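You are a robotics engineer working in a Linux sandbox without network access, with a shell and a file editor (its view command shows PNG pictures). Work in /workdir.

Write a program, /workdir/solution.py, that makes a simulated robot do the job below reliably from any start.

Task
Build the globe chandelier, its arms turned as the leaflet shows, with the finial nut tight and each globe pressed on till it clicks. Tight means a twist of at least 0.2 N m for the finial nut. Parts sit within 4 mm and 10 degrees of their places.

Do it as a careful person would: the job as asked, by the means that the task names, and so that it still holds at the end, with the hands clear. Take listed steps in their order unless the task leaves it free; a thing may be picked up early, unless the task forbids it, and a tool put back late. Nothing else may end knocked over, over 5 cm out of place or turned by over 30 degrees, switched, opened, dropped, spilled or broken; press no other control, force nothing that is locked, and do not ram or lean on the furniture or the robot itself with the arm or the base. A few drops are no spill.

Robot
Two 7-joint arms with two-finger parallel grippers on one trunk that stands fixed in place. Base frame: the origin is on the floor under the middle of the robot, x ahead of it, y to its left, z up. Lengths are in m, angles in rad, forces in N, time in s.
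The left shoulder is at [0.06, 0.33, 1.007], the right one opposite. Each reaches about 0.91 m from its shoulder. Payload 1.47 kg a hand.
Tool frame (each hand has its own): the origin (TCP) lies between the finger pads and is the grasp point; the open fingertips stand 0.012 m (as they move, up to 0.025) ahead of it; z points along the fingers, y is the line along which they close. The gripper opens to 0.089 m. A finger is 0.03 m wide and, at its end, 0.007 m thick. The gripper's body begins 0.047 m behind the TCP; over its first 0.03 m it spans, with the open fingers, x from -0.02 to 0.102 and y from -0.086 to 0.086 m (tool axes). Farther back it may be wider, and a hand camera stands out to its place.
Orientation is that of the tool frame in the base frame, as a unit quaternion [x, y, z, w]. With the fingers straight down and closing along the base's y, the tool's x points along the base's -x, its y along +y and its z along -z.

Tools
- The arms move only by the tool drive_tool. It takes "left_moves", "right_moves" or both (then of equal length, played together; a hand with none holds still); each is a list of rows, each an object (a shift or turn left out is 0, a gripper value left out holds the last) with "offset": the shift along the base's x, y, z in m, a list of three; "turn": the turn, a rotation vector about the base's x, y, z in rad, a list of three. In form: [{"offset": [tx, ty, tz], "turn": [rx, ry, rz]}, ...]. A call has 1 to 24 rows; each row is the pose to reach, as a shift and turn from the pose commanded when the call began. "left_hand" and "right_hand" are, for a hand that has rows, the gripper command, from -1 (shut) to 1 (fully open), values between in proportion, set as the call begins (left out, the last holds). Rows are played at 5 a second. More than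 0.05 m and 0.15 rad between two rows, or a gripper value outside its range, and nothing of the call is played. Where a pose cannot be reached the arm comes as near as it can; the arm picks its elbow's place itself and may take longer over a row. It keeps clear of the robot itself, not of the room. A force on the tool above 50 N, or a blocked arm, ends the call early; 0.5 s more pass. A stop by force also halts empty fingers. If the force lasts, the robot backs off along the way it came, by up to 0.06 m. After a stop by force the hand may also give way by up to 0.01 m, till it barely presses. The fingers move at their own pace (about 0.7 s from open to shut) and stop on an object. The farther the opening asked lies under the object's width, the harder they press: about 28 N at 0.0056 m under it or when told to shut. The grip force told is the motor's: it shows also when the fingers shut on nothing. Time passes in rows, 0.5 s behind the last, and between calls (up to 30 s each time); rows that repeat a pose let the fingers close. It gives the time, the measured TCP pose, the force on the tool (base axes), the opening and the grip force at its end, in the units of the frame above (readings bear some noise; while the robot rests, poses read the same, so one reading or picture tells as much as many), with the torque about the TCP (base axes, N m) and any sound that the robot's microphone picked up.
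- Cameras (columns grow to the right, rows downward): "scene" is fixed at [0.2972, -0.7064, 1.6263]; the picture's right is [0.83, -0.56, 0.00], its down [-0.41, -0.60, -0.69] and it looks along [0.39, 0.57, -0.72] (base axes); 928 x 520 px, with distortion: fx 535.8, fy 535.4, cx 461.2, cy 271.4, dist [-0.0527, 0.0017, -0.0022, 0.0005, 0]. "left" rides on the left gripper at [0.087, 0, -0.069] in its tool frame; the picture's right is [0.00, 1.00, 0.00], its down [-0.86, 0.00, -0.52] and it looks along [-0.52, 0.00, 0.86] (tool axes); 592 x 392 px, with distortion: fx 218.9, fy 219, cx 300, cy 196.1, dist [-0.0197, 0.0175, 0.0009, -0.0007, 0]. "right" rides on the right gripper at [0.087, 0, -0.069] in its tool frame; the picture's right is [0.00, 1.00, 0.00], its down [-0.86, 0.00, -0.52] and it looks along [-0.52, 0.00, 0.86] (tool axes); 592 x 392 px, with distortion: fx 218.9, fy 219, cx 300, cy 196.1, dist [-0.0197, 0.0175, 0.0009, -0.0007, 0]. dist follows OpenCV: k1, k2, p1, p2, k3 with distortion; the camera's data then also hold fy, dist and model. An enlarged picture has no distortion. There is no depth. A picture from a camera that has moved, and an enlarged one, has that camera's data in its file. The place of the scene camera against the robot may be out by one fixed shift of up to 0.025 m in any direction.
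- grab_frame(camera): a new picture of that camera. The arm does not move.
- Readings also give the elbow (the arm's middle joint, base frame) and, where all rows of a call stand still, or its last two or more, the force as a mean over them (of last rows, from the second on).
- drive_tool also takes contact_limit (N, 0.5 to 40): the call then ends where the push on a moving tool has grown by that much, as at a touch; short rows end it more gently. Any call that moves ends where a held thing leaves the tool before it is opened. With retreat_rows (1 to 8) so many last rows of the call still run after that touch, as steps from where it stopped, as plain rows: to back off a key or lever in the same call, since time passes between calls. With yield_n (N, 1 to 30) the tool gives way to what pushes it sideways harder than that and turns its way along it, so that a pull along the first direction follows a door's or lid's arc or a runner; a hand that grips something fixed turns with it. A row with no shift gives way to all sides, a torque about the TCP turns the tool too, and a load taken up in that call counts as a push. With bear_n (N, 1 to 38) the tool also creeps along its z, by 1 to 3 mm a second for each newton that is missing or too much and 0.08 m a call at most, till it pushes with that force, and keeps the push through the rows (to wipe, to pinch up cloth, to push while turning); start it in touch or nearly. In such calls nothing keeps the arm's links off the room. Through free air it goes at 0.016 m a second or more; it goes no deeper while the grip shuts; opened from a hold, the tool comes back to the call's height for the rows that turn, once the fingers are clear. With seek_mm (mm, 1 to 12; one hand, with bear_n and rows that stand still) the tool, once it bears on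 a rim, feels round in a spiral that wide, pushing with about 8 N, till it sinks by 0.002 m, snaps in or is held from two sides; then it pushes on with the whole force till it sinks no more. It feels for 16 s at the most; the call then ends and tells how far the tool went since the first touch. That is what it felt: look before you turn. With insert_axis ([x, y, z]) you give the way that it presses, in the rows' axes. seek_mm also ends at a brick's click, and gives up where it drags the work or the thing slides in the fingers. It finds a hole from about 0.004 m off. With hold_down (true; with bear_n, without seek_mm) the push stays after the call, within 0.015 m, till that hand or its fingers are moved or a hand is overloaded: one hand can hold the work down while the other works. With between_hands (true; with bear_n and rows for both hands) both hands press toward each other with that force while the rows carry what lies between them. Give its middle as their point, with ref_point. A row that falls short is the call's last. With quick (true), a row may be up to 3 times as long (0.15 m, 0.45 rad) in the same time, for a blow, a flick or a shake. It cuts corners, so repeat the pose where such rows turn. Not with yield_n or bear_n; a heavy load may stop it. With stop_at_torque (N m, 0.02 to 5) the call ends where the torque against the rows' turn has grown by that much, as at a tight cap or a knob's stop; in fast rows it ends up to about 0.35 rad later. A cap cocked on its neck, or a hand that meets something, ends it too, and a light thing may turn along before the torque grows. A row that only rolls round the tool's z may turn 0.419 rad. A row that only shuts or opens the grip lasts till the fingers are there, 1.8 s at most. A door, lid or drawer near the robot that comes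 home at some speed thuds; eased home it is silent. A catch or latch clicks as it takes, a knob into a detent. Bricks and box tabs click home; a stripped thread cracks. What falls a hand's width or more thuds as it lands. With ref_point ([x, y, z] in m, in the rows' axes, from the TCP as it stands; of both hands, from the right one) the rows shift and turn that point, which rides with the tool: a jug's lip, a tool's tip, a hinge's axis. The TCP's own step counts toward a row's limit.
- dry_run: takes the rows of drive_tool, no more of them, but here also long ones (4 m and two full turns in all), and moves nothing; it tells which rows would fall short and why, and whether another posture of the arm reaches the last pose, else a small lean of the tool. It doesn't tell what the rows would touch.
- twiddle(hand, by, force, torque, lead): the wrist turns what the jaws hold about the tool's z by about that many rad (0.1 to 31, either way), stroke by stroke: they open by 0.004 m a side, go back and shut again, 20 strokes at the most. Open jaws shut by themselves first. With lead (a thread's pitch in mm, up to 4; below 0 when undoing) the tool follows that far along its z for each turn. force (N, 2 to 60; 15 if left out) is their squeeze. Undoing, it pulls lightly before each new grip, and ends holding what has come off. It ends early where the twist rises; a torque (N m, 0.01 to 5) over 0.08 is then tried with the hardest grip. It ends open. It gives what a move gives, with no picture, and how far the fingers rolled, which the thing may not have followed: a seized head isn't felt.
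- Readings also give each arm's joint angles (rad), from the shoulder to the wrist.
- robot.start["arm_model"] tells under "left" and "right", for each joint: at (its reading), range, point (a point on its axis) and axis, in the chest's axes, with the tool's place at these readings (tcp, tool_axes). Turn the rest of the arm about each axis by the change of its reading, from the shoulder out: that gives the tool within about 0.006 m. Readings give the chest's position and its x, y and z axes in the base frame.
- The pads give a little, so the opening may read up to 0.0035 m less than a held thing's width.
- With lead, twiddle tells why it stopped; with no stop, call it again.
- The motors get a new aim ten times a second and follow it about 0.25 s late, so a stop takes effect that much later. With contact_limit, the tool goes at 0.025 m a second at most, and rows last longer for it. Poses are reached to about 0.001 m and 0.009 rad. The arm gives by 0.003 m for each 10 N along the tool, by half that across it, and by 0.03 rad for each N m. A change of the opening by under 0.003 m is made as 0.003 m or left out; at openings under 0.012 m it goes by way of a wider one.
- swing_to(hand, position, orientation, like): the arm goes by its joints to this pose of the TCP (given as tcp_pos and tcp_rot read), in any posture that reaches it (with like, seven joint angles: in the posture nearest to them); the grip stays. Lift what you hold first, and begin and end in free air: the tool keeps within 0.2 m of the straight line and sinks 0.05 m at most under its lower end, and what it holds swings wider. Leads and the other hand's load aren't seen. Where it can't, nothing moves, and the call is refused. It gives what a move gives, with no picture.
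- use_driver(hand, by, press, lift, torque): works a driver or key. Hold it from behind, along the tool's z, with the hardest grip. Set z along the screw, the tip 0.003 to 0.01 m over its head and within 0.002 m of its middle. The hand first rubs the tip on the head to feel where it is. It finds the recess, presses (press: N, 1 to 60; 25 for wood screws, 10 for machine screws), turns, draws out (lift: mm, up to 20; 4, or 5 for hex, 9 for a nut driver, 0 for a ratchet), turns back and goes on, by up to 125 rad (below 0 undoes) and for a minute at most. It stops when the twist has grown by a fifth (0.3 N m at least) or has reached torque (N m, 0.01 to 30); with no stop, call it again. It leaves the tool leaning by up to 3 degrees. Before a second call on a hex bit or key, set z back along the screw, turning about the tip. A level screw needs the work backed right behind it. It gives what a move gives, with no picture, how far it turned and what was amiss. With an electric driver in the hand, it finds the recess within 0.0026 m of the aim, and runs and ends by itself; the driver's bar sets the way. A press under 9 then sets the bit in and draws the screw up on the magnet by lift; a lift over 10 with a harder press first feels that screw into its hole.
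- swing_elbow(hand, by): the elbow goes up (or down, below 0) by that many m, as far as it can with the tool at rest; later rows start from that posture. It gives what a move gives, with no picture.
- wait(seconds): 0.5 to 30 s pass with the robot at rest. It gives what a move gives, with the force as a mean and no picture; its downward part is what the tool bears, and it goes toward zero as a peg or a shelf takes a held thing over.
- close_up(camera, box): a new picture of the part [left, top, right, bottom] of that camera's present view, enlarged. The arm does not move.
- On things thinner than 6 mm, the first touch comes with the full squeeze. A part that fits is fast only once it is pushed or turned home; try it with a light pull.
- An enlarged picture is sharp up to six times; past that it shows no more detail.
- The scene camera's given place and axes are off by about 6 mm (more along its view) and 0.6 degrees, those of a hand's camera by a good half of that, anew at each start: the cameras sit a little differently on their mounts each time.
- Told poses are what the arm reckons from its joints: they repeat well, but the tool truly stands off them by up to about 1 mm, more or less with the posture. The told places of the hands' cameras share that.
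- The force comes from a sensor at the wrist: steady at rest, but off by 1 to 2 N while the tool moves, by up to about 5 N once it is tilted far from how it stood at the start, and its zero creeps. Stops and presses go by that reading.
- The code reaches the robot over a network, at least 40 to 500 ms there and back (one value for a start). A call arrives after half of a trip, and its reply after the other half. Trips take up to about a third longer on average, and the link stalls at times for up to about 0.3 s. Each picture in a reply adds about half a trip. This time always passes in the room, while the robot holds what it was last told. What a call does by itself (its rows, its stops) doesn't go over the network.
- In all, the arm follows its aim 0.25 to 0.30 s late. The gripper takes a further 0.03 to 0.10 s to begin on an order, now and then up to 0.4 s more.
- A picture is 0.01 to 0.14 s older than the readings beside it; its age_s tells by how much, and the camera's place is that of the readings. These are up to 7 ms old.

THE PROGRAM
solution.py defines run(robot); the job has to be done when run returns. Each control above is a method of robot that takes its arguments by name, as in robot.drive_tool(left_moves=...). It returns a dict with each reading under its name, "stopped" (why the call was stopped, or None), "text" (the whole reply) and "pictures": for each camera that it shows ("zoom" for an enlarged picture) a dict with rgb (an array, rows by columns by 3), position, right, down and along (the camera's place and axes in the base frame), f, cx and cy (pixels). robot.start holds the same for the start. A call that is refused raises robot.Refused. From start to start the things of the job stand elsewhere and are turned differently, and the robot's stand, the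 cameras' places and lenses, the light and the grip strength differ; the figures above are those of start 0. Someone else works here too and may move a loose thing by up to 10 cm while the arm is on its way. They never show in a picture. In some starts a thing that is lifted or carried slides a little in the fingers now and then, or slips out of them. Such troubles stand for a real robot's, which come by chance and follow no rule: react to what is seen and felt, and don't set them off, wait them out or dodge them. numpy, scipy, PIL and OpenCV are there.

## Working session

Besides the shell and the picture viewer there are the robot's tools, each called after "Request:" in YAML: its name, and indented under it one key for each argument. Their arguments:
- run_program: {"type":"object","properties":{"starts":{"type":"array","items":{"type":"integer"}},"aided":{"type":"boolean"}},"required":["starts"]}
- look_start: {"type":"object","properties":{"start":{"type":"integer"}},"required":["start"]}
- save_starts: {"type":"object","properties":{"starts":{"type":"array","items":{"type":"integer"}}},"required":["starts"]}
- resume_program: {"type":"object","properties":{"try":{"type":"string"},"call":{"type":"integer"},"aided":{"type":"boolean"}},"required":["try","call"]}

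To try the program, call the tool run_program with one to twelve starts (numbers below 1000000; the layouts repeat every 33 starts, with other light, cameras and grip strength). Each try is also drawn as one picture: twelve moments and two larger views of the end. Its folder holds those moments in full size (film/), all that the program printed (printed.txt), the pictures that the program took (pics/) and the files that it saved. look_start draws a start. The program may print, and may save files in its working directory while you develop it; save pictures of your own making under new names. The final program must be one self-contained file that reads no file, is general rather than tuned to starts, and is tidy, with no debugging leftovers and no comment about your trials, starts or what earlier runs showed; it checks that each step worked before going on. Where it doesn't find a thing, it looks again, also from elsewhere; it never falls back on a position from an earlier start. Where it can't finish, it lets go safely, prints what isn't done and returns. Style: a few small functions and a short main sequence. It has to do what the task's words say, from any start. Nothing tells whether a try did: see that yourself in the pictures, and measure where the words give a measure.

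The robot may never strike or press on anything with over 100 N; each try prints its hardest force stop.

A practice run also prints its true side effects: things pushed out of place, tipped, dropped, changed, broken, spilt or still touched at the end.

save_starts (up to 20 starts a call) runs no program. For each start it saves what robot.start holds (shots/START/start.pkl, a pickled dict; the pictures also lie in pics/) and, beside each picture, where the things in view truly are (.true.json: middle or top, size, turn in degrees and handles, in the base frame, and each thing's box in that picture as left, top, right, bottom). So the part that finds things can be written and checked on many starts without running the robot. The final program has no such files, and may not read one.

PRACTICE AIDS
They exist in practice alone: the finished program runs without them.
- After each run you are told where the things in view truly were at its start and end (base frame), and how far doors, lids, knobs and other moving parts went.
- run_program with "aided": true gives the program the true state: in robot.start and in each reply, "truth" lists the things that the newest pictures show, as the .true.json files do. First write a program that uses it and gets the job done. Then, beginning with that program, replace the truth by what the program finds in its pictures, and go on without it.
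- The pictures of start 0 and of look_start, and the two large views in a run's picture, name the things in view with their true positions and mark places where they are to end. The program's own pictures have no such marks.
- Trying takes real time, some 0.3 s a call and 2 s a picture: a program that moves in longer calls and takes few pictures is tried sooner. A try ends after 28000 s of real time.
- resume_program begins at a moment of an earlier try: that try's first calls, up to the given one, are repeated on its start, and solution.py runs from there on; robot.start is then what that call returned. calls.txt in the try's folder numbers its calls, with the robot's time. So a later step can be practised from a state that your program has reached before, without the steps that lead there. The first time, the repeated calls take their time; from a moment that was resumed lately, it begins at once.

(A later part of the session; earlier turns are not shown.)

Request:
run_program:
  starts: [0]
  aided: true

```text
start 0: the program crashed; ended at 8 s after 3 calls; force stops 1, the hardest at 60 N; side effects: none; picture: runs/011_start0/film.png
truly, at the start (base frame, m): chandelier stem middle [0.739, 0.041, 0.835], turned -73.0 degrees; long brass arm middle [0.69, 0.315, 0.76], turned -2.0 degrees; spacer sleeve middle [0.576, -0.455, 0.755], turned -101.0 degrees; medium brass arm middle [0.728, 0.425, 0.76], turned 7.0 degrees; spacer sleeve middle [0.71, -0.396, 0.755], turned -92.0 degrees; short brass arm middle [0.673, 0.242, 0.76], turned 8.0 degrees; opal globe middle [0.569, -0.25, 0.775], turned -90.0 degrees; opal globe middle [0.654, -0.25, 0.775], turned -90.0 degrees; opal globe middle [0.739, -0.25, 0.775], turned -90.0 degrees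; opal globe middle [0.569, -0.335, 0.775], turned -90.0 degrees; opal globe middle [0.654, -0.335, 0.775], turned -90.0 degrees; opal globe middle [0.739, -0.335, 0.775], turned -90.0 degrees; finial nut middle [0.758, -0.461, 0.753], turned -103.0 degrees
truly, at the end (base frame, m): chandelier stem middle [0.739, 0.041, 0.835], turned -73.0 degrees; long brass arm middle [0.69, 0.315, 0.76], turned -2.0 degrees; spacer sleeve middle [0.576, -0.455, 0.755], turned -101.0 degrees; medium brass arm middle [0.728, 0.425, 0.76], turned 7.0 degrees; spacer sleeve middle [0.71, -0.396, 0.755], turned -92.0 degrees; short brass arm middle [0.673, 0.242, 0.76], turned 8.0 degrees; opal globe middle [0.569, -0.25, 0.775], turned -90.0 degrees; opal globe middle [0.654, -0.25, 0.775], turned -90.0 degrees; opal globe middle [0.739, -0.25, 0.775], turned -90.0 degrees; opal globe middle [0.569, -0.335, 0.775], turned -90.0 degrees; opal globe middle [0.654, -0.335, 0.775], turned -90.0 degrees; opal globe middle [0.739, -0.335, 0.775], turned -90.0 degrees; finial nut middle [0.758, -0.461, 0.753], turned -103.0 degrees
Traceback (most recent call last):
  File "solution.py", line 489, in run
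    R.travel(tool_pose((.55,.10,.99),-80*DEG)); P('far left',R.joints,R.place[:3,3]*1000)
    ~~~~~~~~^^^^^^^^^^^^^^^^^^^^^^^^^^^^^^^^^^
  File "solution.py", line 434, in travel
    self.go(over, spin=short + 2 * np.pi * round((self.sign * (then - now) - short) / (2 * np.pi)))
    ~~~~~~~^^^^^^^^^^^^^^^^^^^^^^^^^^^^^^^^^^^^^^^^^^^^^^^^^^^^^^^^^^^^^^^^^^^^^^^^^^^^^^^^^^^^^^^^
  File "solution.py", line 409, in go
    raise Trouble(f"the {self.side} hand was stopped: {stopped}")
<run_path>.Trouble: the right hand was stopped: stopped in row 13 (left hand): the force on the tool passed its limit at 60 N (the readings are from after the stop) (hand on the other arm); the commanded pose is now the measured one
```

```bash
cd /workdir && cat runs/011_start0/log.txt | sed 's/  */ /g'
```

```text
park [ 1.15 -0.55 -0.98 2.1 -0.46 1.39 -2.02]
swung [-0.01 -0.26 -0.06 2.12 -0.02 1.28 -2.42] [ 0.46 -0.36 1.03]
```

```bash
cd /workdir && ls . src dev runs && wc -l src/*.py
```

```text
.:
__pycache__
dev
fits.pkl
log.txt
pics
runs
shots
solution.py
src
start0

dev:
build.sh
dims.py
e1.py
e2.py
e3.py
e4.py
e5.py
e6.py
last.sh
lg.sh
lib0.py
mont.py
vis.py
vt.py
wrap.py

runs:
002_start0
003_start0
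004_start0
005_start0
006_start0
007_start0
008_start0
009_start0
010_start0
011_start0

src:
a_parts.py
b_vision.py
c_hand.py
d_steps.py
  131 src/a_parts.py
  206 src/b_vision.py
  140 src/c_hand.py
  343 src/d_steps.py
  820 total
```

```bash
cd /workdir && cat src/a_parts.py src/b_vision.py
```

```text
"""Build the globe chandelier as its leaflet shows.

Order: stem, long arm, sleeve, medium arm (+60 degrees seen from above), sleeve,
short arm (+120 degrees), finial nut, six globes.  Parts are found by colour in the
hand cameras and measured by fitting their outlines to the edges in enlarged pictures.
Poses are 4 x 4 matrices in the base frame; a part's origin is the middle of its foot.
"""
import itertools
from dataclasses import dataclass, replace

import cv2
import numpy as np
from numpy.linalg import inv, norm
from scipy.spatial.transform import Rotation

TABLE = 0.74                        # height of the table top
UP = np.array([0.0, 0.0, 1.0])
DEG = np.pi / 180


class Trouble(Exception):
    """A step did not work out."""


# ---------------------------------------------------------------- poses

def heading(angle):
    return np.array([np.cos(angle), np.sin(angle), 0.0])


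def bearing(vector):
    return np.arctan2(vector[1], vector[0])


def wrap(angle, period=2 * np.pi):
    return (angle + period / 2) % period - period / 2


def turn(vector):
    return cv2.Rodrigues(np.array(vector, float))[0]


def pose(position=(0, 0, 0), rotation=(0, 0, 0)):
    place = np.eye(4)
    place[:3, :3], place[:3, 3] = turn(rotation), position
    return place


def moved(points, place):
    return np.asarray(points) @ place[:3, :3].T + place[:3, 3]


def raised(place, height):
    return pose(height * UP) @ place


# ---------------------------------------------------------------- the parts
# A shape is a list of convex pieces, each a set of points in m.

def lathe(profile, x=0.0, sides=48, phase=0.0):
    """A turned piece; the profile lists (radius, height) in mm."""
    angles = phase + np.arange(sides) * 2 * np.pi / sides
    return np.array([(r * heading(a) + z * UP) / 1000 + (x, 0, 0) for r, z in profile for a in angles])


def hexagon(profile):
    """Like lathe, for (width across flats, height); two flats face along x."""
    return lathe([(w / np.sqrt(3), z) for w, z in profile], sides=6, phase=30 * DEG)


def block(*coordinates):
    return np.array(list(itertools.product(*coordinates)), float)


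def socket_shape(x=0.0):
    return [lathe([(14, 0), (14, 23.4)], x), lathe([(14, 23.4), (13.4, 24)], x),
            lathe([(7, 24), (7, 38), (5, 41)], x), lathe([(5, 41)], x)]


def hub_shape():
    return [lathe([(16, 0), (16, 20)]), lathe([(16, 20)]), hexagon([(14.4, 20)])]


def stem_shape(covered=60):
    """The stem, its hexagonal shaft showing from that height (mm) up."""
    shaft = hexagon([(14, min(covered, 174)), (14, 175)]).reshape(2, 6, 3)
    flats = [shaft[:, [k, k - 1]].reshape(4, 3) for k in range(6)]
    tip = [hexagon([(14, 175), (10.1, 179)]), lathe([(3.9, 179), (3.9, 188.3), (3, 190)]), lathe([(3, 190)])]
    foot = [lathe([(78, 0), (78, 18), (76.6, 19.8)], sides=120),
            lathe([(16.2, 27), (11.8, 33), (11.8, 60)]), lathe([(11.8, 60)])]
    return foot + (flats + tip if covered < 190 else [])


@dataclass(eq=False)
class Part:
    name: str
    colour: str
    shape: list
    marks: list             # (x, z, radius) of the details that are looked at enlarged
    radius: float           # of the body, or of an arm's bar
    height: float
    grip: tuple = (0, 0)    # x and z of the TCP when the part is held
    opening: float = 0.05   # of the fingers as they come down on it
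    reach: float = 0.0      # from an arm's hub to its sockets
    match: float = 0.45     # share of the outline that must lie on edges for the part to count as seen


def brass_arm(name, reach, grip):
    bar = [block((-reach, reach), (-0.006, 0.006), zs) for zs in ((0.0007, 0.0113), (0.0113,))]
    return Part(name, "brass", bar + hub_shape() + socket_shape(-reach) + socket_shape(reach),
                [(0, 0.012, 0.024), (-reach, 0.02, 0.028)], 0.006, 0.02, (-grip, 0.0275), 0.036, reach)


STEM = Part("stem", "brass", stem_shape(), [(0, 0.178, 0.02), (0, 0.02, 0.085)], 0.078, 0.03)
LONG = brass_arm("long arm", 0.15, 0.08)
MEDIUM = brass_arm("medium arm", 0.115, 0.06)
SHORT = brass_arm("short arm", 0.08, 0.042)
SLEEVE = Part("sleeve", "black", [lathe([(12, 0), (12, 30)]), lathe([(12, 30)]), lathe([(8.4, 30)])],
              [(0, 0.015, 0.026)], 0.012, 0.03, (0, 0.035))
NUT = Part("finial nut", "brass", [lathe([(13.4, 0), (13.4, 17)]), lathe([(13.4, 17), (8.9, 23.1), (0, 26)])],
           [(0, 0.013, 0.025)], 0.0134, 0.026, (0, 0.029))
GLOBE = Part("globe", "white", [lathe([(26.6 * np.cos(a), 24.2 + 26.6 * np.sin(a))
                                      for a in np.arange(-66, 91, 6) * DEG], sides=60)],
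             [(0, 0.024, 0.037)], 0.0265, 0.051, (0, 0.03), 0.066)
SOCKET = Part("socket", "brass", socket_shape(), [(0, 0.02, 0.033)], 0.014, 0.024)

# What goes on the stem, with the height of its seat and its turn against the long arm.
STACK = [(LONG, 0.06, 0), (SLEEVE, 0.08, 0), (MEDIUM, 0.11, 60 * DEG),
         (SLEEVE, 0.13, 0), (SHORT, 0.16, 120 * DEG), (NUT, 0.18, 0)]


# ---------------------------------------------------------------- pictures

def finger_shape(gap):
    """Rough outline of what the gripper hides from its own camera, in the tool frame."""
    tip, half = 0.025 - 0.013 * (gap / 0.089) ** 3, gap / 2
    pieces = [block((-0.02, 0.022), (-0.06, 0.06), (-0.06, -0.046))]
    for side in (-1, 1):
        pad = block((-0.015, 0.015), (half, half + 0.008), (tip, tip - 0.04))
        back = block((-0.015, 0.015), (half + 0.004, half + 0.014), (tip - 0.017, tip - 0.04))
        link = np.vstack([block((-0.017, 0.017), (half + 0.006, half + 0.022), (tip - 0.036,)),
                          block((-0.017, 0.017), (0.014, 0.05 + half * 0.6), (-0.055,))])
        pieces += [piece * (1, side, 1) for piece in (pad, back, link)]
    return pieces


def fill(mask, pixels):
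    corners = np.clip(pixels, -1e5, 1e5).round().astype(np.int32)
    cv2.fillConvexPoly(mask, cv2.convexHull(corners), 1)


class View:
    """One picture.  `fix` puts the camera's told place right: a shift and a turn in its own axes."""

    def __init__(self, picture, fix, blind=()):
        self.picture, self.rgb, self.fix, self.tensors = picture, picture["rgb"], fix, {}
        self.axes = np.array([picture[k] for k in ("right", "down", "along")], float)
        self.hidden = np.zeros(self.rgb.shape[:2], np.uint8)
        for piece in blind:
            fill(self.hidden, self.pixels(piece))
        self.hidden = cv2.dilate(self.hidden, np.ones((5, 5), np.uint8))

    def pixels(self, points, refix=np.zeros(6)):
        pic, fix = self.picture, self.fix + refix
        p = ((points - pic["position"]) @ self.axes.T - fix[:3]) @ turn(fix[3:])
        depth = np.maximum(p[..., 2], 0.005)
        x, y = p[..., 0] / depth, p[..., 1] / depth
        k1, k2, p1, p2, _ = pic.get("dist", np.zeros(5))
        r2 = np.minimum(x * x + y * y, 4.0)
        k = 1 + k1 * r2 + k2 * r2 * r2
        x, y = (x * k + 2 * p1 * x * y + p2 * (r2 + 2 * x * x),
                y * k + 2 * p2 * x * y + p1 * (r2 + 2 * y * y))
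        return np.stack([x * pic["f"] + pic["cx"], y * pic.get("fy", pic["f"]) + pic["cy"]], -1)

    def edge_strength(self, pixels, normals, blur):
        """How strong an edge lies across each normal at these pixels, from 0 to 1."""
        if blur not in self.tensors:
            soft = cv2.GaussianBlur(np.sqrt(self.rgb.astype(np.float32) + 8), (0, 0), blur)
            gy, gx = np.gradient(soft * np.hypot(blur, 1), axis=(0, 1))
            self.tensors[blur] = np.dstack([(a * b).sum(2) for a, b in ((gx, gx), (gx, gy), (gy, gy))])
        tensor = cv2.remap(self.tensors[blur], pixels.astype(np.float32), None, cv2.INTER_LINEAR)
        (xx, xy, yy), (nx, ny) = tensor.transpose(2, 0, 1), normals.T
        across = np.maximum(xx * nx * nx + 2 * xy * nx * ny + yy * ny * ny, 0)
        strength = np.maximum(np.sqrt(across) - np.sqrt(np.maximum(xx + yy - across, 0)), 0)
        return strength / (strength + 0.25)


# ---------------------------------------------------------------- fitting outlines to edges
# A fit varies x: the part's shift and turn in its own axes, then a change of the camera's fix.

def outline(view, shape, place, refix):
    """Points (part frame) on the visible outlines of a shape, and their normals in the picture."""
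    eye = moved(view.picture["position"], inv(place))
    hidden, points, normals = view.hidden.copy(), [], []
    height, width = hidden.shape
    for piece in sorted(shape[::-1], key=lambda p: (-round(p[:, 2].max(), 5), round(norm(p.mean(0) - eye), 5))):
        pixels = view.pixels(moved(piece, place), refix)
        ring = cv2.convexHull(pixels.astype(np.float32), returnPoints=False)[:, 0]
        ring = np.append(ring, ring[0])
        steps = np.diff(pixels[ring], axis=0)
        run = np.append(0, np.cumsum(norm(steps, axis=1) + 1e-9))
        at = np.linspace(0, run[-1], int(np.clip(run[-1] / 5, 8, 800)) + 2)[1:-1]
        side = np.searchsorted(run, at) - 1
        spots = np.stack([np.interp(at, run, piece[ring, k]) for k in range(3)], 1)
        u, v = view.pixels(moved(spots, place), refix).round().astype(int).T
        seen = (u > 3) & (v > 3) & (u < width - 4) & (v < height - 4)
        seen[seen] = hidden[v[seen], u[seen]] == 0
        points.append(spots[seen])
        normals.append((steps[side] @ [[0, -1], [1, 0]] / np.diff(run)[side, None])[seen])
        fill(hidden, pixels[ring])
    return np.vstack(points), np.vstack(normals)


def traced(view, shape, place, x):
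    """The outline's pixels for x, their normals, and their slopes by x."""
    points, normals = outline(view, shape, place @ pose(x[:3], x[3:6]), x[6:])
    here, *near = [view.pixels(moved(points, place @ pose(y[:3], y[3:6])), y[6:])
                   for y in x + np.vstack([np.zeros(12), np.eye(12) * 1e-5])]
    return here, normals, (np.stack(near, -1) - here[..., None]) / 1e-5


def search(views, shape, place, span):
    """The x that matches best on a grid reaching `span` each way (three ways at the most)."""
    x, span = np.zeros(12), np.pad(np.array(span, float), (0, 12 - len(span)))
    for span in (span, span / 4):
        grid = block(*[np.linspace(-s, s, 17 if s else 1) for s in span])
        score = np.zeros(len(grid))
        for view in views:
            here, normals, slopes = (a[::2] for a in traced(view, shape, place, x))
            if len(here):
                blur = np.clip(round(norm(slopes * span / 8, axis=1).mean(0).max() * 0.6), 1, 6)
                shifted = here + (slopes @ grid.T).transpose(2, 0, 1)
                score += view.edge_strength(shifted, normals, float(blur)).sum(1)
        x = x + grid[score.argmax()]
    return x


def refine(views, shape, place, x, spread, widths=(5, 3, 2, 1.5, 1.5)):
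    """Pull the outline onto the nearest edges; `spread` is how far x is expected to lie from 0.

    Returns x and the share of the outline that lies on an edge.
    """
    offsets = np.arange(-4, 4.01, 0.1)[:, None]
    prior = np.diag((np.pad(np.array(spread, float), (0, 12 - len(spread))) + 1e-6) ** -2)
    for width in widths:
        rows, misses, weights = [np.zeros((0, 12))], [[]], [[]]
        for view in views:
            here, normals, slopes = traced(view, shape, place, x)
            if len(here):
                strength = view.edge_strength(here + width * offsets[..., None] * normals, normals, 1.2)
                peak = (strength > np.roll(strength, 1, 0)) & (strength >= np.roll(strength, -1, 0))
                best = (strength * peak * np.exp(-0.5 * (offsets / 1.5) ** 2)).argmax(0)
                rows.append(np.einsum("ni,nik->nk", normals, slopes))
                misses.append(width * offsets[best, 0])
                weights.append(strength[best, np.arange(len(best))])
        rows, misses, weights = np.vstack(rows), np.concatenate(misses), np.concatenate(weights)
        if len(misses) < 20:
            return x, 0.0
        step = np.zeros(12)
        for _ in range(6):
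            w = 0.15 * (weights / (1 + ((misses - rows @ step) / (0.7 * width)) ** 2)) ** 2
            step = np.linalg.solve(rows.T @ (rows * w[:, None]) + prior, rows.T @ (w * misses) - prior @ x)
        x = x + step
    return x, float(np.mean((np.abs(misses - rows @ step) < 2) & (weights > 0.25)))


def fit(views, shape, place, span, spread):
    """The pose near `place` at which the shape matches the pictures, and how well (0 to 1)."""
    x, match = refine(views, shape, place, search(views, shape, place, span), spread)
    return place @ pose(x[:3], x[3:6]), match


# ---------------------------------------------------------------- spotting parts by colour

CELL = 0.002
PLAN = block(np.arange(0.40, 1.0, CELL), np.arange(-0.7, 0.7, CELL), (TABLE,)).reshape(-1, 700, 3)


def on_plan(view, image, height):
    """An image of the view's size, as it falls on the cells of PLAN at this height over the table."""
    return cv2.remap(image, view.pixels(PLAN + height * UP).astype(np.float32), None, cv2.INTER_LINEAR)


def colour_plan(view, part):
    """Two maps over PLAN: where the part's colour shows, and the bare ground that it may stand on."""
    seen = on_plan(view, 1 - view.hidden, part.height / 2) > 0
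    rgb = on_plan(view, cv2.GaussianBlur(view.rgb, (0, 0), 0.7), part.height / 2) + 4.0
    ratio = np.log(rgb / np.median(rgb[seen & (np.abs(PLAN[..., 0] - 0.66) < 0.15)], axis=0))
    warmth, light = ratio[..., 0] - ratio[..., 2], ratio.mean(-1)
    coloured = {"brass": warmth > 0.5, "black": (light < -0.6) & (warmth < 0.35),
                "white": (light > 0.45) & (warmth < 0.3)}[part.colour]
    table = (np.abs(ratio[..., 0] - ratio[..., 1]) < 0.13) & (np.abs(light) < 0.6)
    ground = (table | (part is GLOBE)) & ~coloured
    return (coloured & seen).astype(np.float32), (ground & seen).astype(np.float32)


def footprint(part, yaw):
    """Two masks about a part's middle: the cells that it covers, and a band round it."""
    half = round((part.reach + part.radius + 0.05) / CELL)
    cells = np.dstack(np.mgrid[-half:half + 1, -half:half + 1]) * CELL @ turn(yaw * UP)[:2, :2]
    x, y = np.abs(cells).transpose(2, 0, 1)
    distance = np.hypot(np.maximum(x - part.reach, 0), y) - part.radius
    if not part.reach:
        return distance < 0, np.abs(distance - 0.02) < 0.008
    knobs = np.minimum(np.hypot(x, y), np.hypot(x - part.reach, y)) - 0.014
    return np.minimum(distance, knobs) < 0, (np.abs(distance - 0.028) < 0.008) & (x > part.reach)


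def spot(view, part):
    """Poses at which the colours in a picture suggest the part, the likeliest first."""
    coloured, ground = colour_plan(view, part)
    yaws = np.arange(-90, 90, 3) * DEG if part.reach else [0.0]
    scores = []
    for yaw in yaws:
        body, band = (mask.astype(np.float32) / mask.sum() for mask in footprint(part, yaw))
        scores.append(cv2.filter2D(coloured, -1, body) * cv2.filter2D(ground, -1, band))
    turned, score = np.argmax(scores, 0), cv2.GaussianBlur(np.max(scores, 0), (0, 0), 1 if part.reach else 3)
    peaks = np.argwhere((score >= cv2.dilate(score, np.ones((21, 21)))) & (score > max(0.2, score.max() / 2)))
    peaks = sorted(map(tuple, peaks), key=lambda cell: -score[cell])[:6]
    return [pose(PLAN[cell], yaws[turned[cell]] * UP) for cell in peaks]


def room_plan(view, part, place):
    """Map over PLAN of the distance to the nearest thing other than the part itself."""
    own = np.zeros_like(view.hidden)
    for piece in part.shape:
        fill(own, view.pixels(moved(piece, place)))
    own = cv2.dilate(on_plan(view, own, part.height / 2), np.ones((7, 7)))
    free = cv2.medianBlur(own | (colour_plan(view, part)[1] > 0), 5)
    return cv2.distanceTransform(free, cv2.DIST_L2, 5) * CELL


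def room_at(room, points):
    cells = np.clip(((points - PLAN[0, 0]) / CELL)[..., :2].round().astype(int), 0, np.array(room.shape) - 1)
    return room[cells[..., 0], cells[..., 1]]
```

```bash
cd /workdir && cat src/c_hand.py dev/wrap.py dev/e6.py dev/build.sh dev/lg.sh
```

```text
# ---------------------------------------------------------------- the hands

CAMERA = pose((0.087, 0, -0.069), (0, -31 * DEG, 0)) @ pose(rotation=90 * DEG * UP)     # in the tool frame
TRAVEL = 1.0                # height at which a hand and its load clear the chandelier


def tool_pose(position, yaw, lean=0.0):
    """Fingers down with the camera behind them, as seen along `yaw`; a lean points them ahead."""
    return pose(position, yaw * UP) @ pose(rotation=(0, np.pi - lean, 0))


def attitude(tool):
    """A tool's lean from upright (as a rotation vector) and its yaw."""
    lean = np.cross(-UP, tool[:3, 2])
    lean *= np.arctan2(norm(lean), -tool[2, 2]) / (norm(lean) + 1e-12)
    return lean, bearing(-turn(-lean) @ tool[:3, 0])


class Hand:
    def __init__(self, robot, side):
        self.robot, self.side, self.sign = robot, side, 1 if side == "left" else -1
        self.shoulder = np.array([0.06, 0.33 * self.sign, 1.007])
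        self.lens = robot.start["pictures"][side]
        self.fix = np.zeros(6)
        self.load, self.hold = None, None       # the part in the fingers and its pose in the tool frame
        self.note(robot.start)

    def note(self, reply):
        position, rotation, self.force, self.gap, self.joints = (
            np.array(reply[f"{self.side}_{key}"])
            for key in ("tcp_pos", "tcp_rot", "contact_force", "finger_gap", "joint angles"))
        self.place = pose(position, Rotation.from_quat(rotation).as_rotvec())
        self.clicked = "snap" in reply["text"]
        return reply["stopped"]

    def drive(self, rows, **options):
        return self.note(self.robot.drive_tool(**{f"{self.side}_moves": rows}, **options))

    def grip(self, opening):
        self.drive([{"offset": [0, 0, 0]}], **{f"{self.side}_hand": min(opening / 0.089, 1) * 2 - 1})

    def release(self, opening):
        self.grip(opening)
        self.load = None

    def shift(self, offset):
        """Move the aim by this much; against a firm thing that changes the push."""
        count = int(norm(offset) / 0.01) + 1
        return self.drive([{"offset": list(offset * (k + 1) / count)} for k in range(count)])

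    def move(self, goal, step=0.035, spin=None, **options):
        """Go straight to a tool pose, turning the short way or by `spin`.  Returns why it stopped early."""
        start, (lean, yaw), (end_lean, end_yaw) = self.place, attitude(self.place), attitude(goal)
        spin = wrap(end_yaw - yaw) if spin is None else spin
        way = goal[:3, 3] - start[:3, 3]
        count = int(max(norm(way) / step, (abs(spin) + norm(end_lean - lean)) / 0.14)) + 1
        path = [(start[:3, 3] + s * way, turn(lean + s * (end_lean - lean)) @ tool_pose(UP, yaw + s * spin)[:3, :3])
                for s in np.linspace(0, 1, count + 1)]
        for k in range(0, count, 22):
            origin, axes = path[k]
            stopped = self.drive([{"offset": list(p - origin), "turn": list(Rotation.from_matrix(r @ axes.T).as_rotvec())}
                                  for p, r in path[k + 1:k + 23]], **options)
            if stopped:
                return stopped

    def is_at(self, goal):
        return norm(self.place[:3, 3] - goal[:3, 3]) < 0.004 and norm(self.place[:3, :3] - goal[:3, :3]) < 0.05

    def go(self, goal, **options):
        stopped = self.move(goal, **options)
        if stopped:
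            raise Trouble(f"the {self.side} hand was stopped: {stopped}")

    def distance(self, point):
        """Level distance from the shoulder."""
        return norm((point - self.shoulder)[..., :2], axis=-1)

    def twist(self, tool):
        """Roughly the wrist joint's angle at this pose, from its end stop."""
        return self.sign * (attitude(tool)[1] - bearing(tool[:3, 3] - self.shoulder))

    def aloft(self, tool, height):
        """The pose above this one at travelling height, drawn in as far as the arm's reach needs."""
        high = raised(tool, max(height - tool[2, 3], 0))
        wrist = moved((0, 0, -0.247), high)
        excess = self.distance(wrist) - 0.076 - np.sqrt(0.635 ** 2 - (wrist - self.shoulder)[2] ** 2)
        return pose(-max(excess, 0) * heading(bearing(wrist - self.shoulder))) @ high

    def travel(self, goal, height=TRAVEL):
        """Go up, across and down to a pose, turning the way that keeps the wrist off its stop."""
        if self.place[2, 3] < height - 0.005:
            self.go(self.aloft(self.place, height))
        over, joint = self.aloft(goal, height), self.joints[6] + np.pi
        now = joint + wrap(self.twist(self.place) - joint)
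        then = (self.twist(goal) + 10 * DEG) % (2 * np.pi) - 10 * DEG
        short = wrap(attitude(goal)[1] - attitude(self.place)[1])
        self.go(over, spin=short + 2 * np.pi * round((self.sign * (then - now) - short) / (2 * np.pi)))
        if not self.is_at(over):
            self.swing(over)
        if not self.is_at(goal):
            self.go(goal)

    def swing(self, goal):
        try:
            self.note(self.robot.swing_to(hand=self.side, position=list(goal[:3, 3]),
                                          orientation=list(Rotation.from_matrix(goal[:3, :3]).as_quat())))
        except self.robot.Refused as refusal:
            raise Trouble(f"the {self.side} hand can't get there: {refusal}")

    def park(self):
        self.travel(tool_pose((0.46, 0.36 * self.sign, 1.03), 45 * DEG * self.sign), 1.03)

    def view(self, picture, blind=()):
        fingers = [moved(piece, self.place) for piece in finger_shape(self.gap)]
        return View(picture, self.fix, fingers + list(blind))

    def overview(self, blind):
        return self.view(self.robot.grab_frame(camera=self.side)["pictures"][self.side], blind)

    def close_ups(self, part, place, margin):
        """Enlarged pictures of a part's marks, as far as they lie in the camera's field."""
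        lens, views = self.lens, []
        held = [moved(piece, self.place @ self.hold) for piece in self.load.shape] if self.load not in (None, part) else []
        for x, z, radius in part.marks:
            point = moved((x, 0, z), inv(self.place @ CAMERA) @ place)
            depth = max(point[2], 0.01)
            middle = point[:2] / depth * lens["f"] + (lens["cx"], lens["cy"])
            half = (radius + margin) * norm(point) / depth ** 2 * lens["f"] * np.array([1.4, 1])
            box = np.clip([middle - half, middle + half], 0, lens["rgb"].shape[1::-1]).astype(int)
            if point[2] > 0.03 and np.all(box[1] - box[0] > 0.8 * half):
                reply = self.robot.close_up(camera=self.side, box=box.ravel().tolist())
                views.append(self.view(reply["pictures"]["zoom"], held))
        return views

    def measure(self, part, place, span, spread):
        """The part's pose near `place`, or None if it isn't seen there."""
        place, match = fit(self.close_ups(part, place, max(span[:3])), part.shape, place, span, spread)
        return place if match > part.match else None




# ---- development wrapper
import builtins, pickle, time as _time, sys as _sys, traceback as _tb
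np.set_printoptions(precision=4, suppress=True, linewidth=250)
_log = open('log.txt', 'w'); _fits = open('fits.pkl', 'wb'); _st = {'n': 0, 't': 0, 'truth': []}
def _L(*a): builtins.print('%d %.0fs' % (_st['n'], _st['t']), *a, file=_log, flush=True)
def print(*a):
    _L('PRINT', *a); builtins.print('%d %.0fs' % (_st['n'], _st['t']), *[str(x)[:110] for x in a])
def _txt(p):
    r = Rotation.from_matrix(p[:3, :3]); y = bearing(p[:3, 0]); l = np.degrees(Rotation.from_matrix(turn(-y * UP) @ p[:3, :3]).as_rotvec())
    return '(%.4f %.4f %.4f y%.1f r%.1f p%.1f)' % (*p[:3, 3], y / DEG, l[0], l[1])
class _Proxy:
    def __init__(s, r): s._r = r; s.start = r.start; s.Refused = r.Refused
    def __getattr__(s, name):
        f = getattr(s._r, name)
        def call(**k):
            _st['n'] += 1
            try: r = f(**k)
            except s.Refused as e: _L('REFUSED', name, e); raise
            _st['t'] = r.get('time_s', _st['t'])
            if r.get('pictures'):
                _st['truth'] = r.get('truth', [])
                for p in r['pictures'].values(): p['id'] = _st['n']
            else:
                h = k.get('hand') or ('left' if 'left_moves' in k else 'right'); c = _sys._getframe(1); cs = []
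                while c and c.f_code.co_name not in ('persist', 'run'):
                    if c.f_code.co_name not in ('drive', 'move', 'go', 'w'): cs.append(c.f_code.co_name)
                    c = c.f_back
                T = pose(r[h + '_tcp_pos'], Rotation.from_quat(r[h + '_tcp_rot']).as_rotvec()); l, y = attitude(T)
                ex = {a: b for a, b in r.items() if not a.startswith(('left_', 'right_', 'chest', 'text', 'truth', 'pictures', 'time_s', 'stopped', 'arm_model')) and 'joints allow' not in a}
                _L(' ', h[0], '<'.join(cs[:2]), T[:3, 3], 'y%.0f l%.1f' % (y / DEG, norm(l) / DEG), 'F', r[h + '_contact_force'], 'T', r[h + '_ft_torque'], 'g', r[h + '_finger_gap'], 'q7 %.2f' % r[h + '_joint angles'][6],
                   ('STOP ' + r['stopped'][:130]) if r['stopped'] else '', str(ex)[:260] if ex else '')
            return r
        return call
_measure, _fit, _refine, _spot, _run = Hand.measure, fit, refine, spot, run
def _dump(kind, views, *a):
    pickle.dump((kind, [({k: v for k, v in w.picture.items() if k != 'rgb'}, w.fix, cv2.imencode('.png', w.hidden)[1]) for w in views], *a), _fits); _fits.flush()
def fit(views, shape, place, span, spread):
    out = _fit(views, shape, place, span, spread); _st['last'] = out; _st['ids'] = [v.picture['id'] for v in views]
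    _dump('fit', views, _st.get('name'), [p.astype('f') for p in shape], place, span, spread, out); return out
def _m(self, part, place, span, spread):
    who = _sys._getframe(1).f_code.co_name; _st['name'] = (part.name, who)
    out = _measure(self, part, place, span, spread); p, q = _st['last']; key = {'long arm': 'long', 'medium arm': 'medium', 'short arm': 'short', 'finial nut': 'nut'}.get(part.name, part.name)
    ts = [t for t in _st['truth'] if key in t['name']]; tr = ''
    if ts:
        t = min(ts, key=lambda t: norm(np.array(t['centre']) - p[:3, 3])); tr = 'truth %s z%.3f y%.0f t%s' % (t['centre'][:2], t['foot_top_z'][0], t['yaw'], t['tilt'])
    _L('FIT', who, part.name, _st['ids'], _txt(p), 'q%.2f' % q, 'FAIL' if out is None else '', 'd', ((inv(place) @ p)[:3, 3] * 1000).round(1), tr); return out
Hand.measure = _m
def refine(views, shape, place, x, spread, widths=(5, 3, 2, 1.5, 1.5)):
    out = _refine(views, shape, place, x, spread, widths)
    if len(spread) == 12:
        _dump('cal', views, ('stem', 'cal'), [p.astype('f') for p in shape], place, x, spread, out)
        _L('CAL', [v.picture['id'] for v in views][:1], (out[0] * np.tile(np.repeat([1000, 1 / DEG], 3), 2)).round(2), 'q%.2f' % out[1])
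    return out
def spot(view, part):
    out = _spot(view, part); _dump('spot', [view], (part.name, 'spot'), out); _L('SPOT', part.name, ['%.3f %.3f %.0f' % (*p[:2, 3], bearing(p[:3, 0]) / DEG) for p in out]); return out
def run(robot):
    try: _run(_Proxy(robot))
    except Exception: _L(_tb.format_exc()); raise
def run(robot):
    np.set_printoptions(precision=2, suppress=True, linewidth=250)
    f=open('log.txt','w')
    def P(*a): print(*a,file=f,flush=True)
    L,R=Hand(robot,'left'),Hand(robot,'right')
    R.park(); P('park',R.joints)
    def sw(h,goal,like):
        try:
            h.note(robot.swing_to(hand=h.side,position=list(goal[:3,3]),orientation=list(Rotation.from_matrix(goal[:3,:3]).as_quat()),like=like)); P('swung',h.joints,h.place[:3,3])
        except robot.Refused as e: P('refused',e)
    sw(R,R.place,[-0.3,0.3,0.3,1.9,0,1.4,-2.3])
    R.travel(tool_pose((.55,.10,.99),-80*DEG)); P('far left',R.joints,R.place[:3,3]*1000)
    R.travel(tool_pose((.57,-.05,1.0),-80*DEG)); P('stem',R.joints)
    for h in (R,L):
        if h is L: R.park(); P('park',R.joints); L.travel(tool_pose((.56,.03,1.0),280*DEG)); P(L.joints)
        c=h.place.copy()
        def step(d,n=1,tag='',**k):
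            nonlocal c
            d=np.array(d)/1000
            h.drive([{'offset':list(d*(i+1)/n)} for i in range(n)],**k); c=pose(d)@c
            P(tag,d*1000,'err',(h.place-c)[:3,3]*1000,np.degrees(Rotation.from_matrix(h.place[:3,:3]@c[:3,:3].T).as_rotvec()))
        for d in [(30,0,0),(-30,0,0),(0,0,0),(30,0,0),(-30,0,0),(0,30,0),(0,-30,0),(0,-30,0),(0,30,0)]: step(d,2,'big')
        for rep in range(2):
            step((0,0,20),2,'up')
            for k in range(4): step((0,0,-5),2,'down')
        step((0,0,20),2,'up'); step((0,0,-20),10,'down cl',contact_limit=5)
        for k in range(6): step((0.3,0,0),1,'small')
        for k in range(4): step((-0.3,0,0),1,'small')
        for k in range(3): step((0,0,0),4,'still')
    for p in [(.63,0,1.015),(.68,-.09,.97),(.46,-.01,.97),(.6,-.2,.9)]:
        L.park(); R.travel(tool_pose(p,-90*DEG),1.015); P(p,R.joints,R.place[:3,3]*1000)
#!/bin/bash
# build.sh [dev]
cd /workdir; cat src/*.py > solution.py; [ "$1" = dev ] && cat dev/wrap.py >> solution.py; python -m py_compile solution.py && wc -l solution.py
#!/bin/bash
# lg.sh run from to [width]
d=$(ls -d /workdir/runs/$1* | tail -1)
awk -v a=$2 -v b=$3 '$1>=a && $1<=b' $d/log.txt | sed -e 's/stopped in row \([0-9]*\) ([a-z]* hand): /r\1 /; s/the force on the tool changed by as much as was asked.*/touch/; s/out of reach, approached as far as the arm can/OOR/; s/, /,/g; s/  */ /g' | cut -c1-${4:-230}
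```

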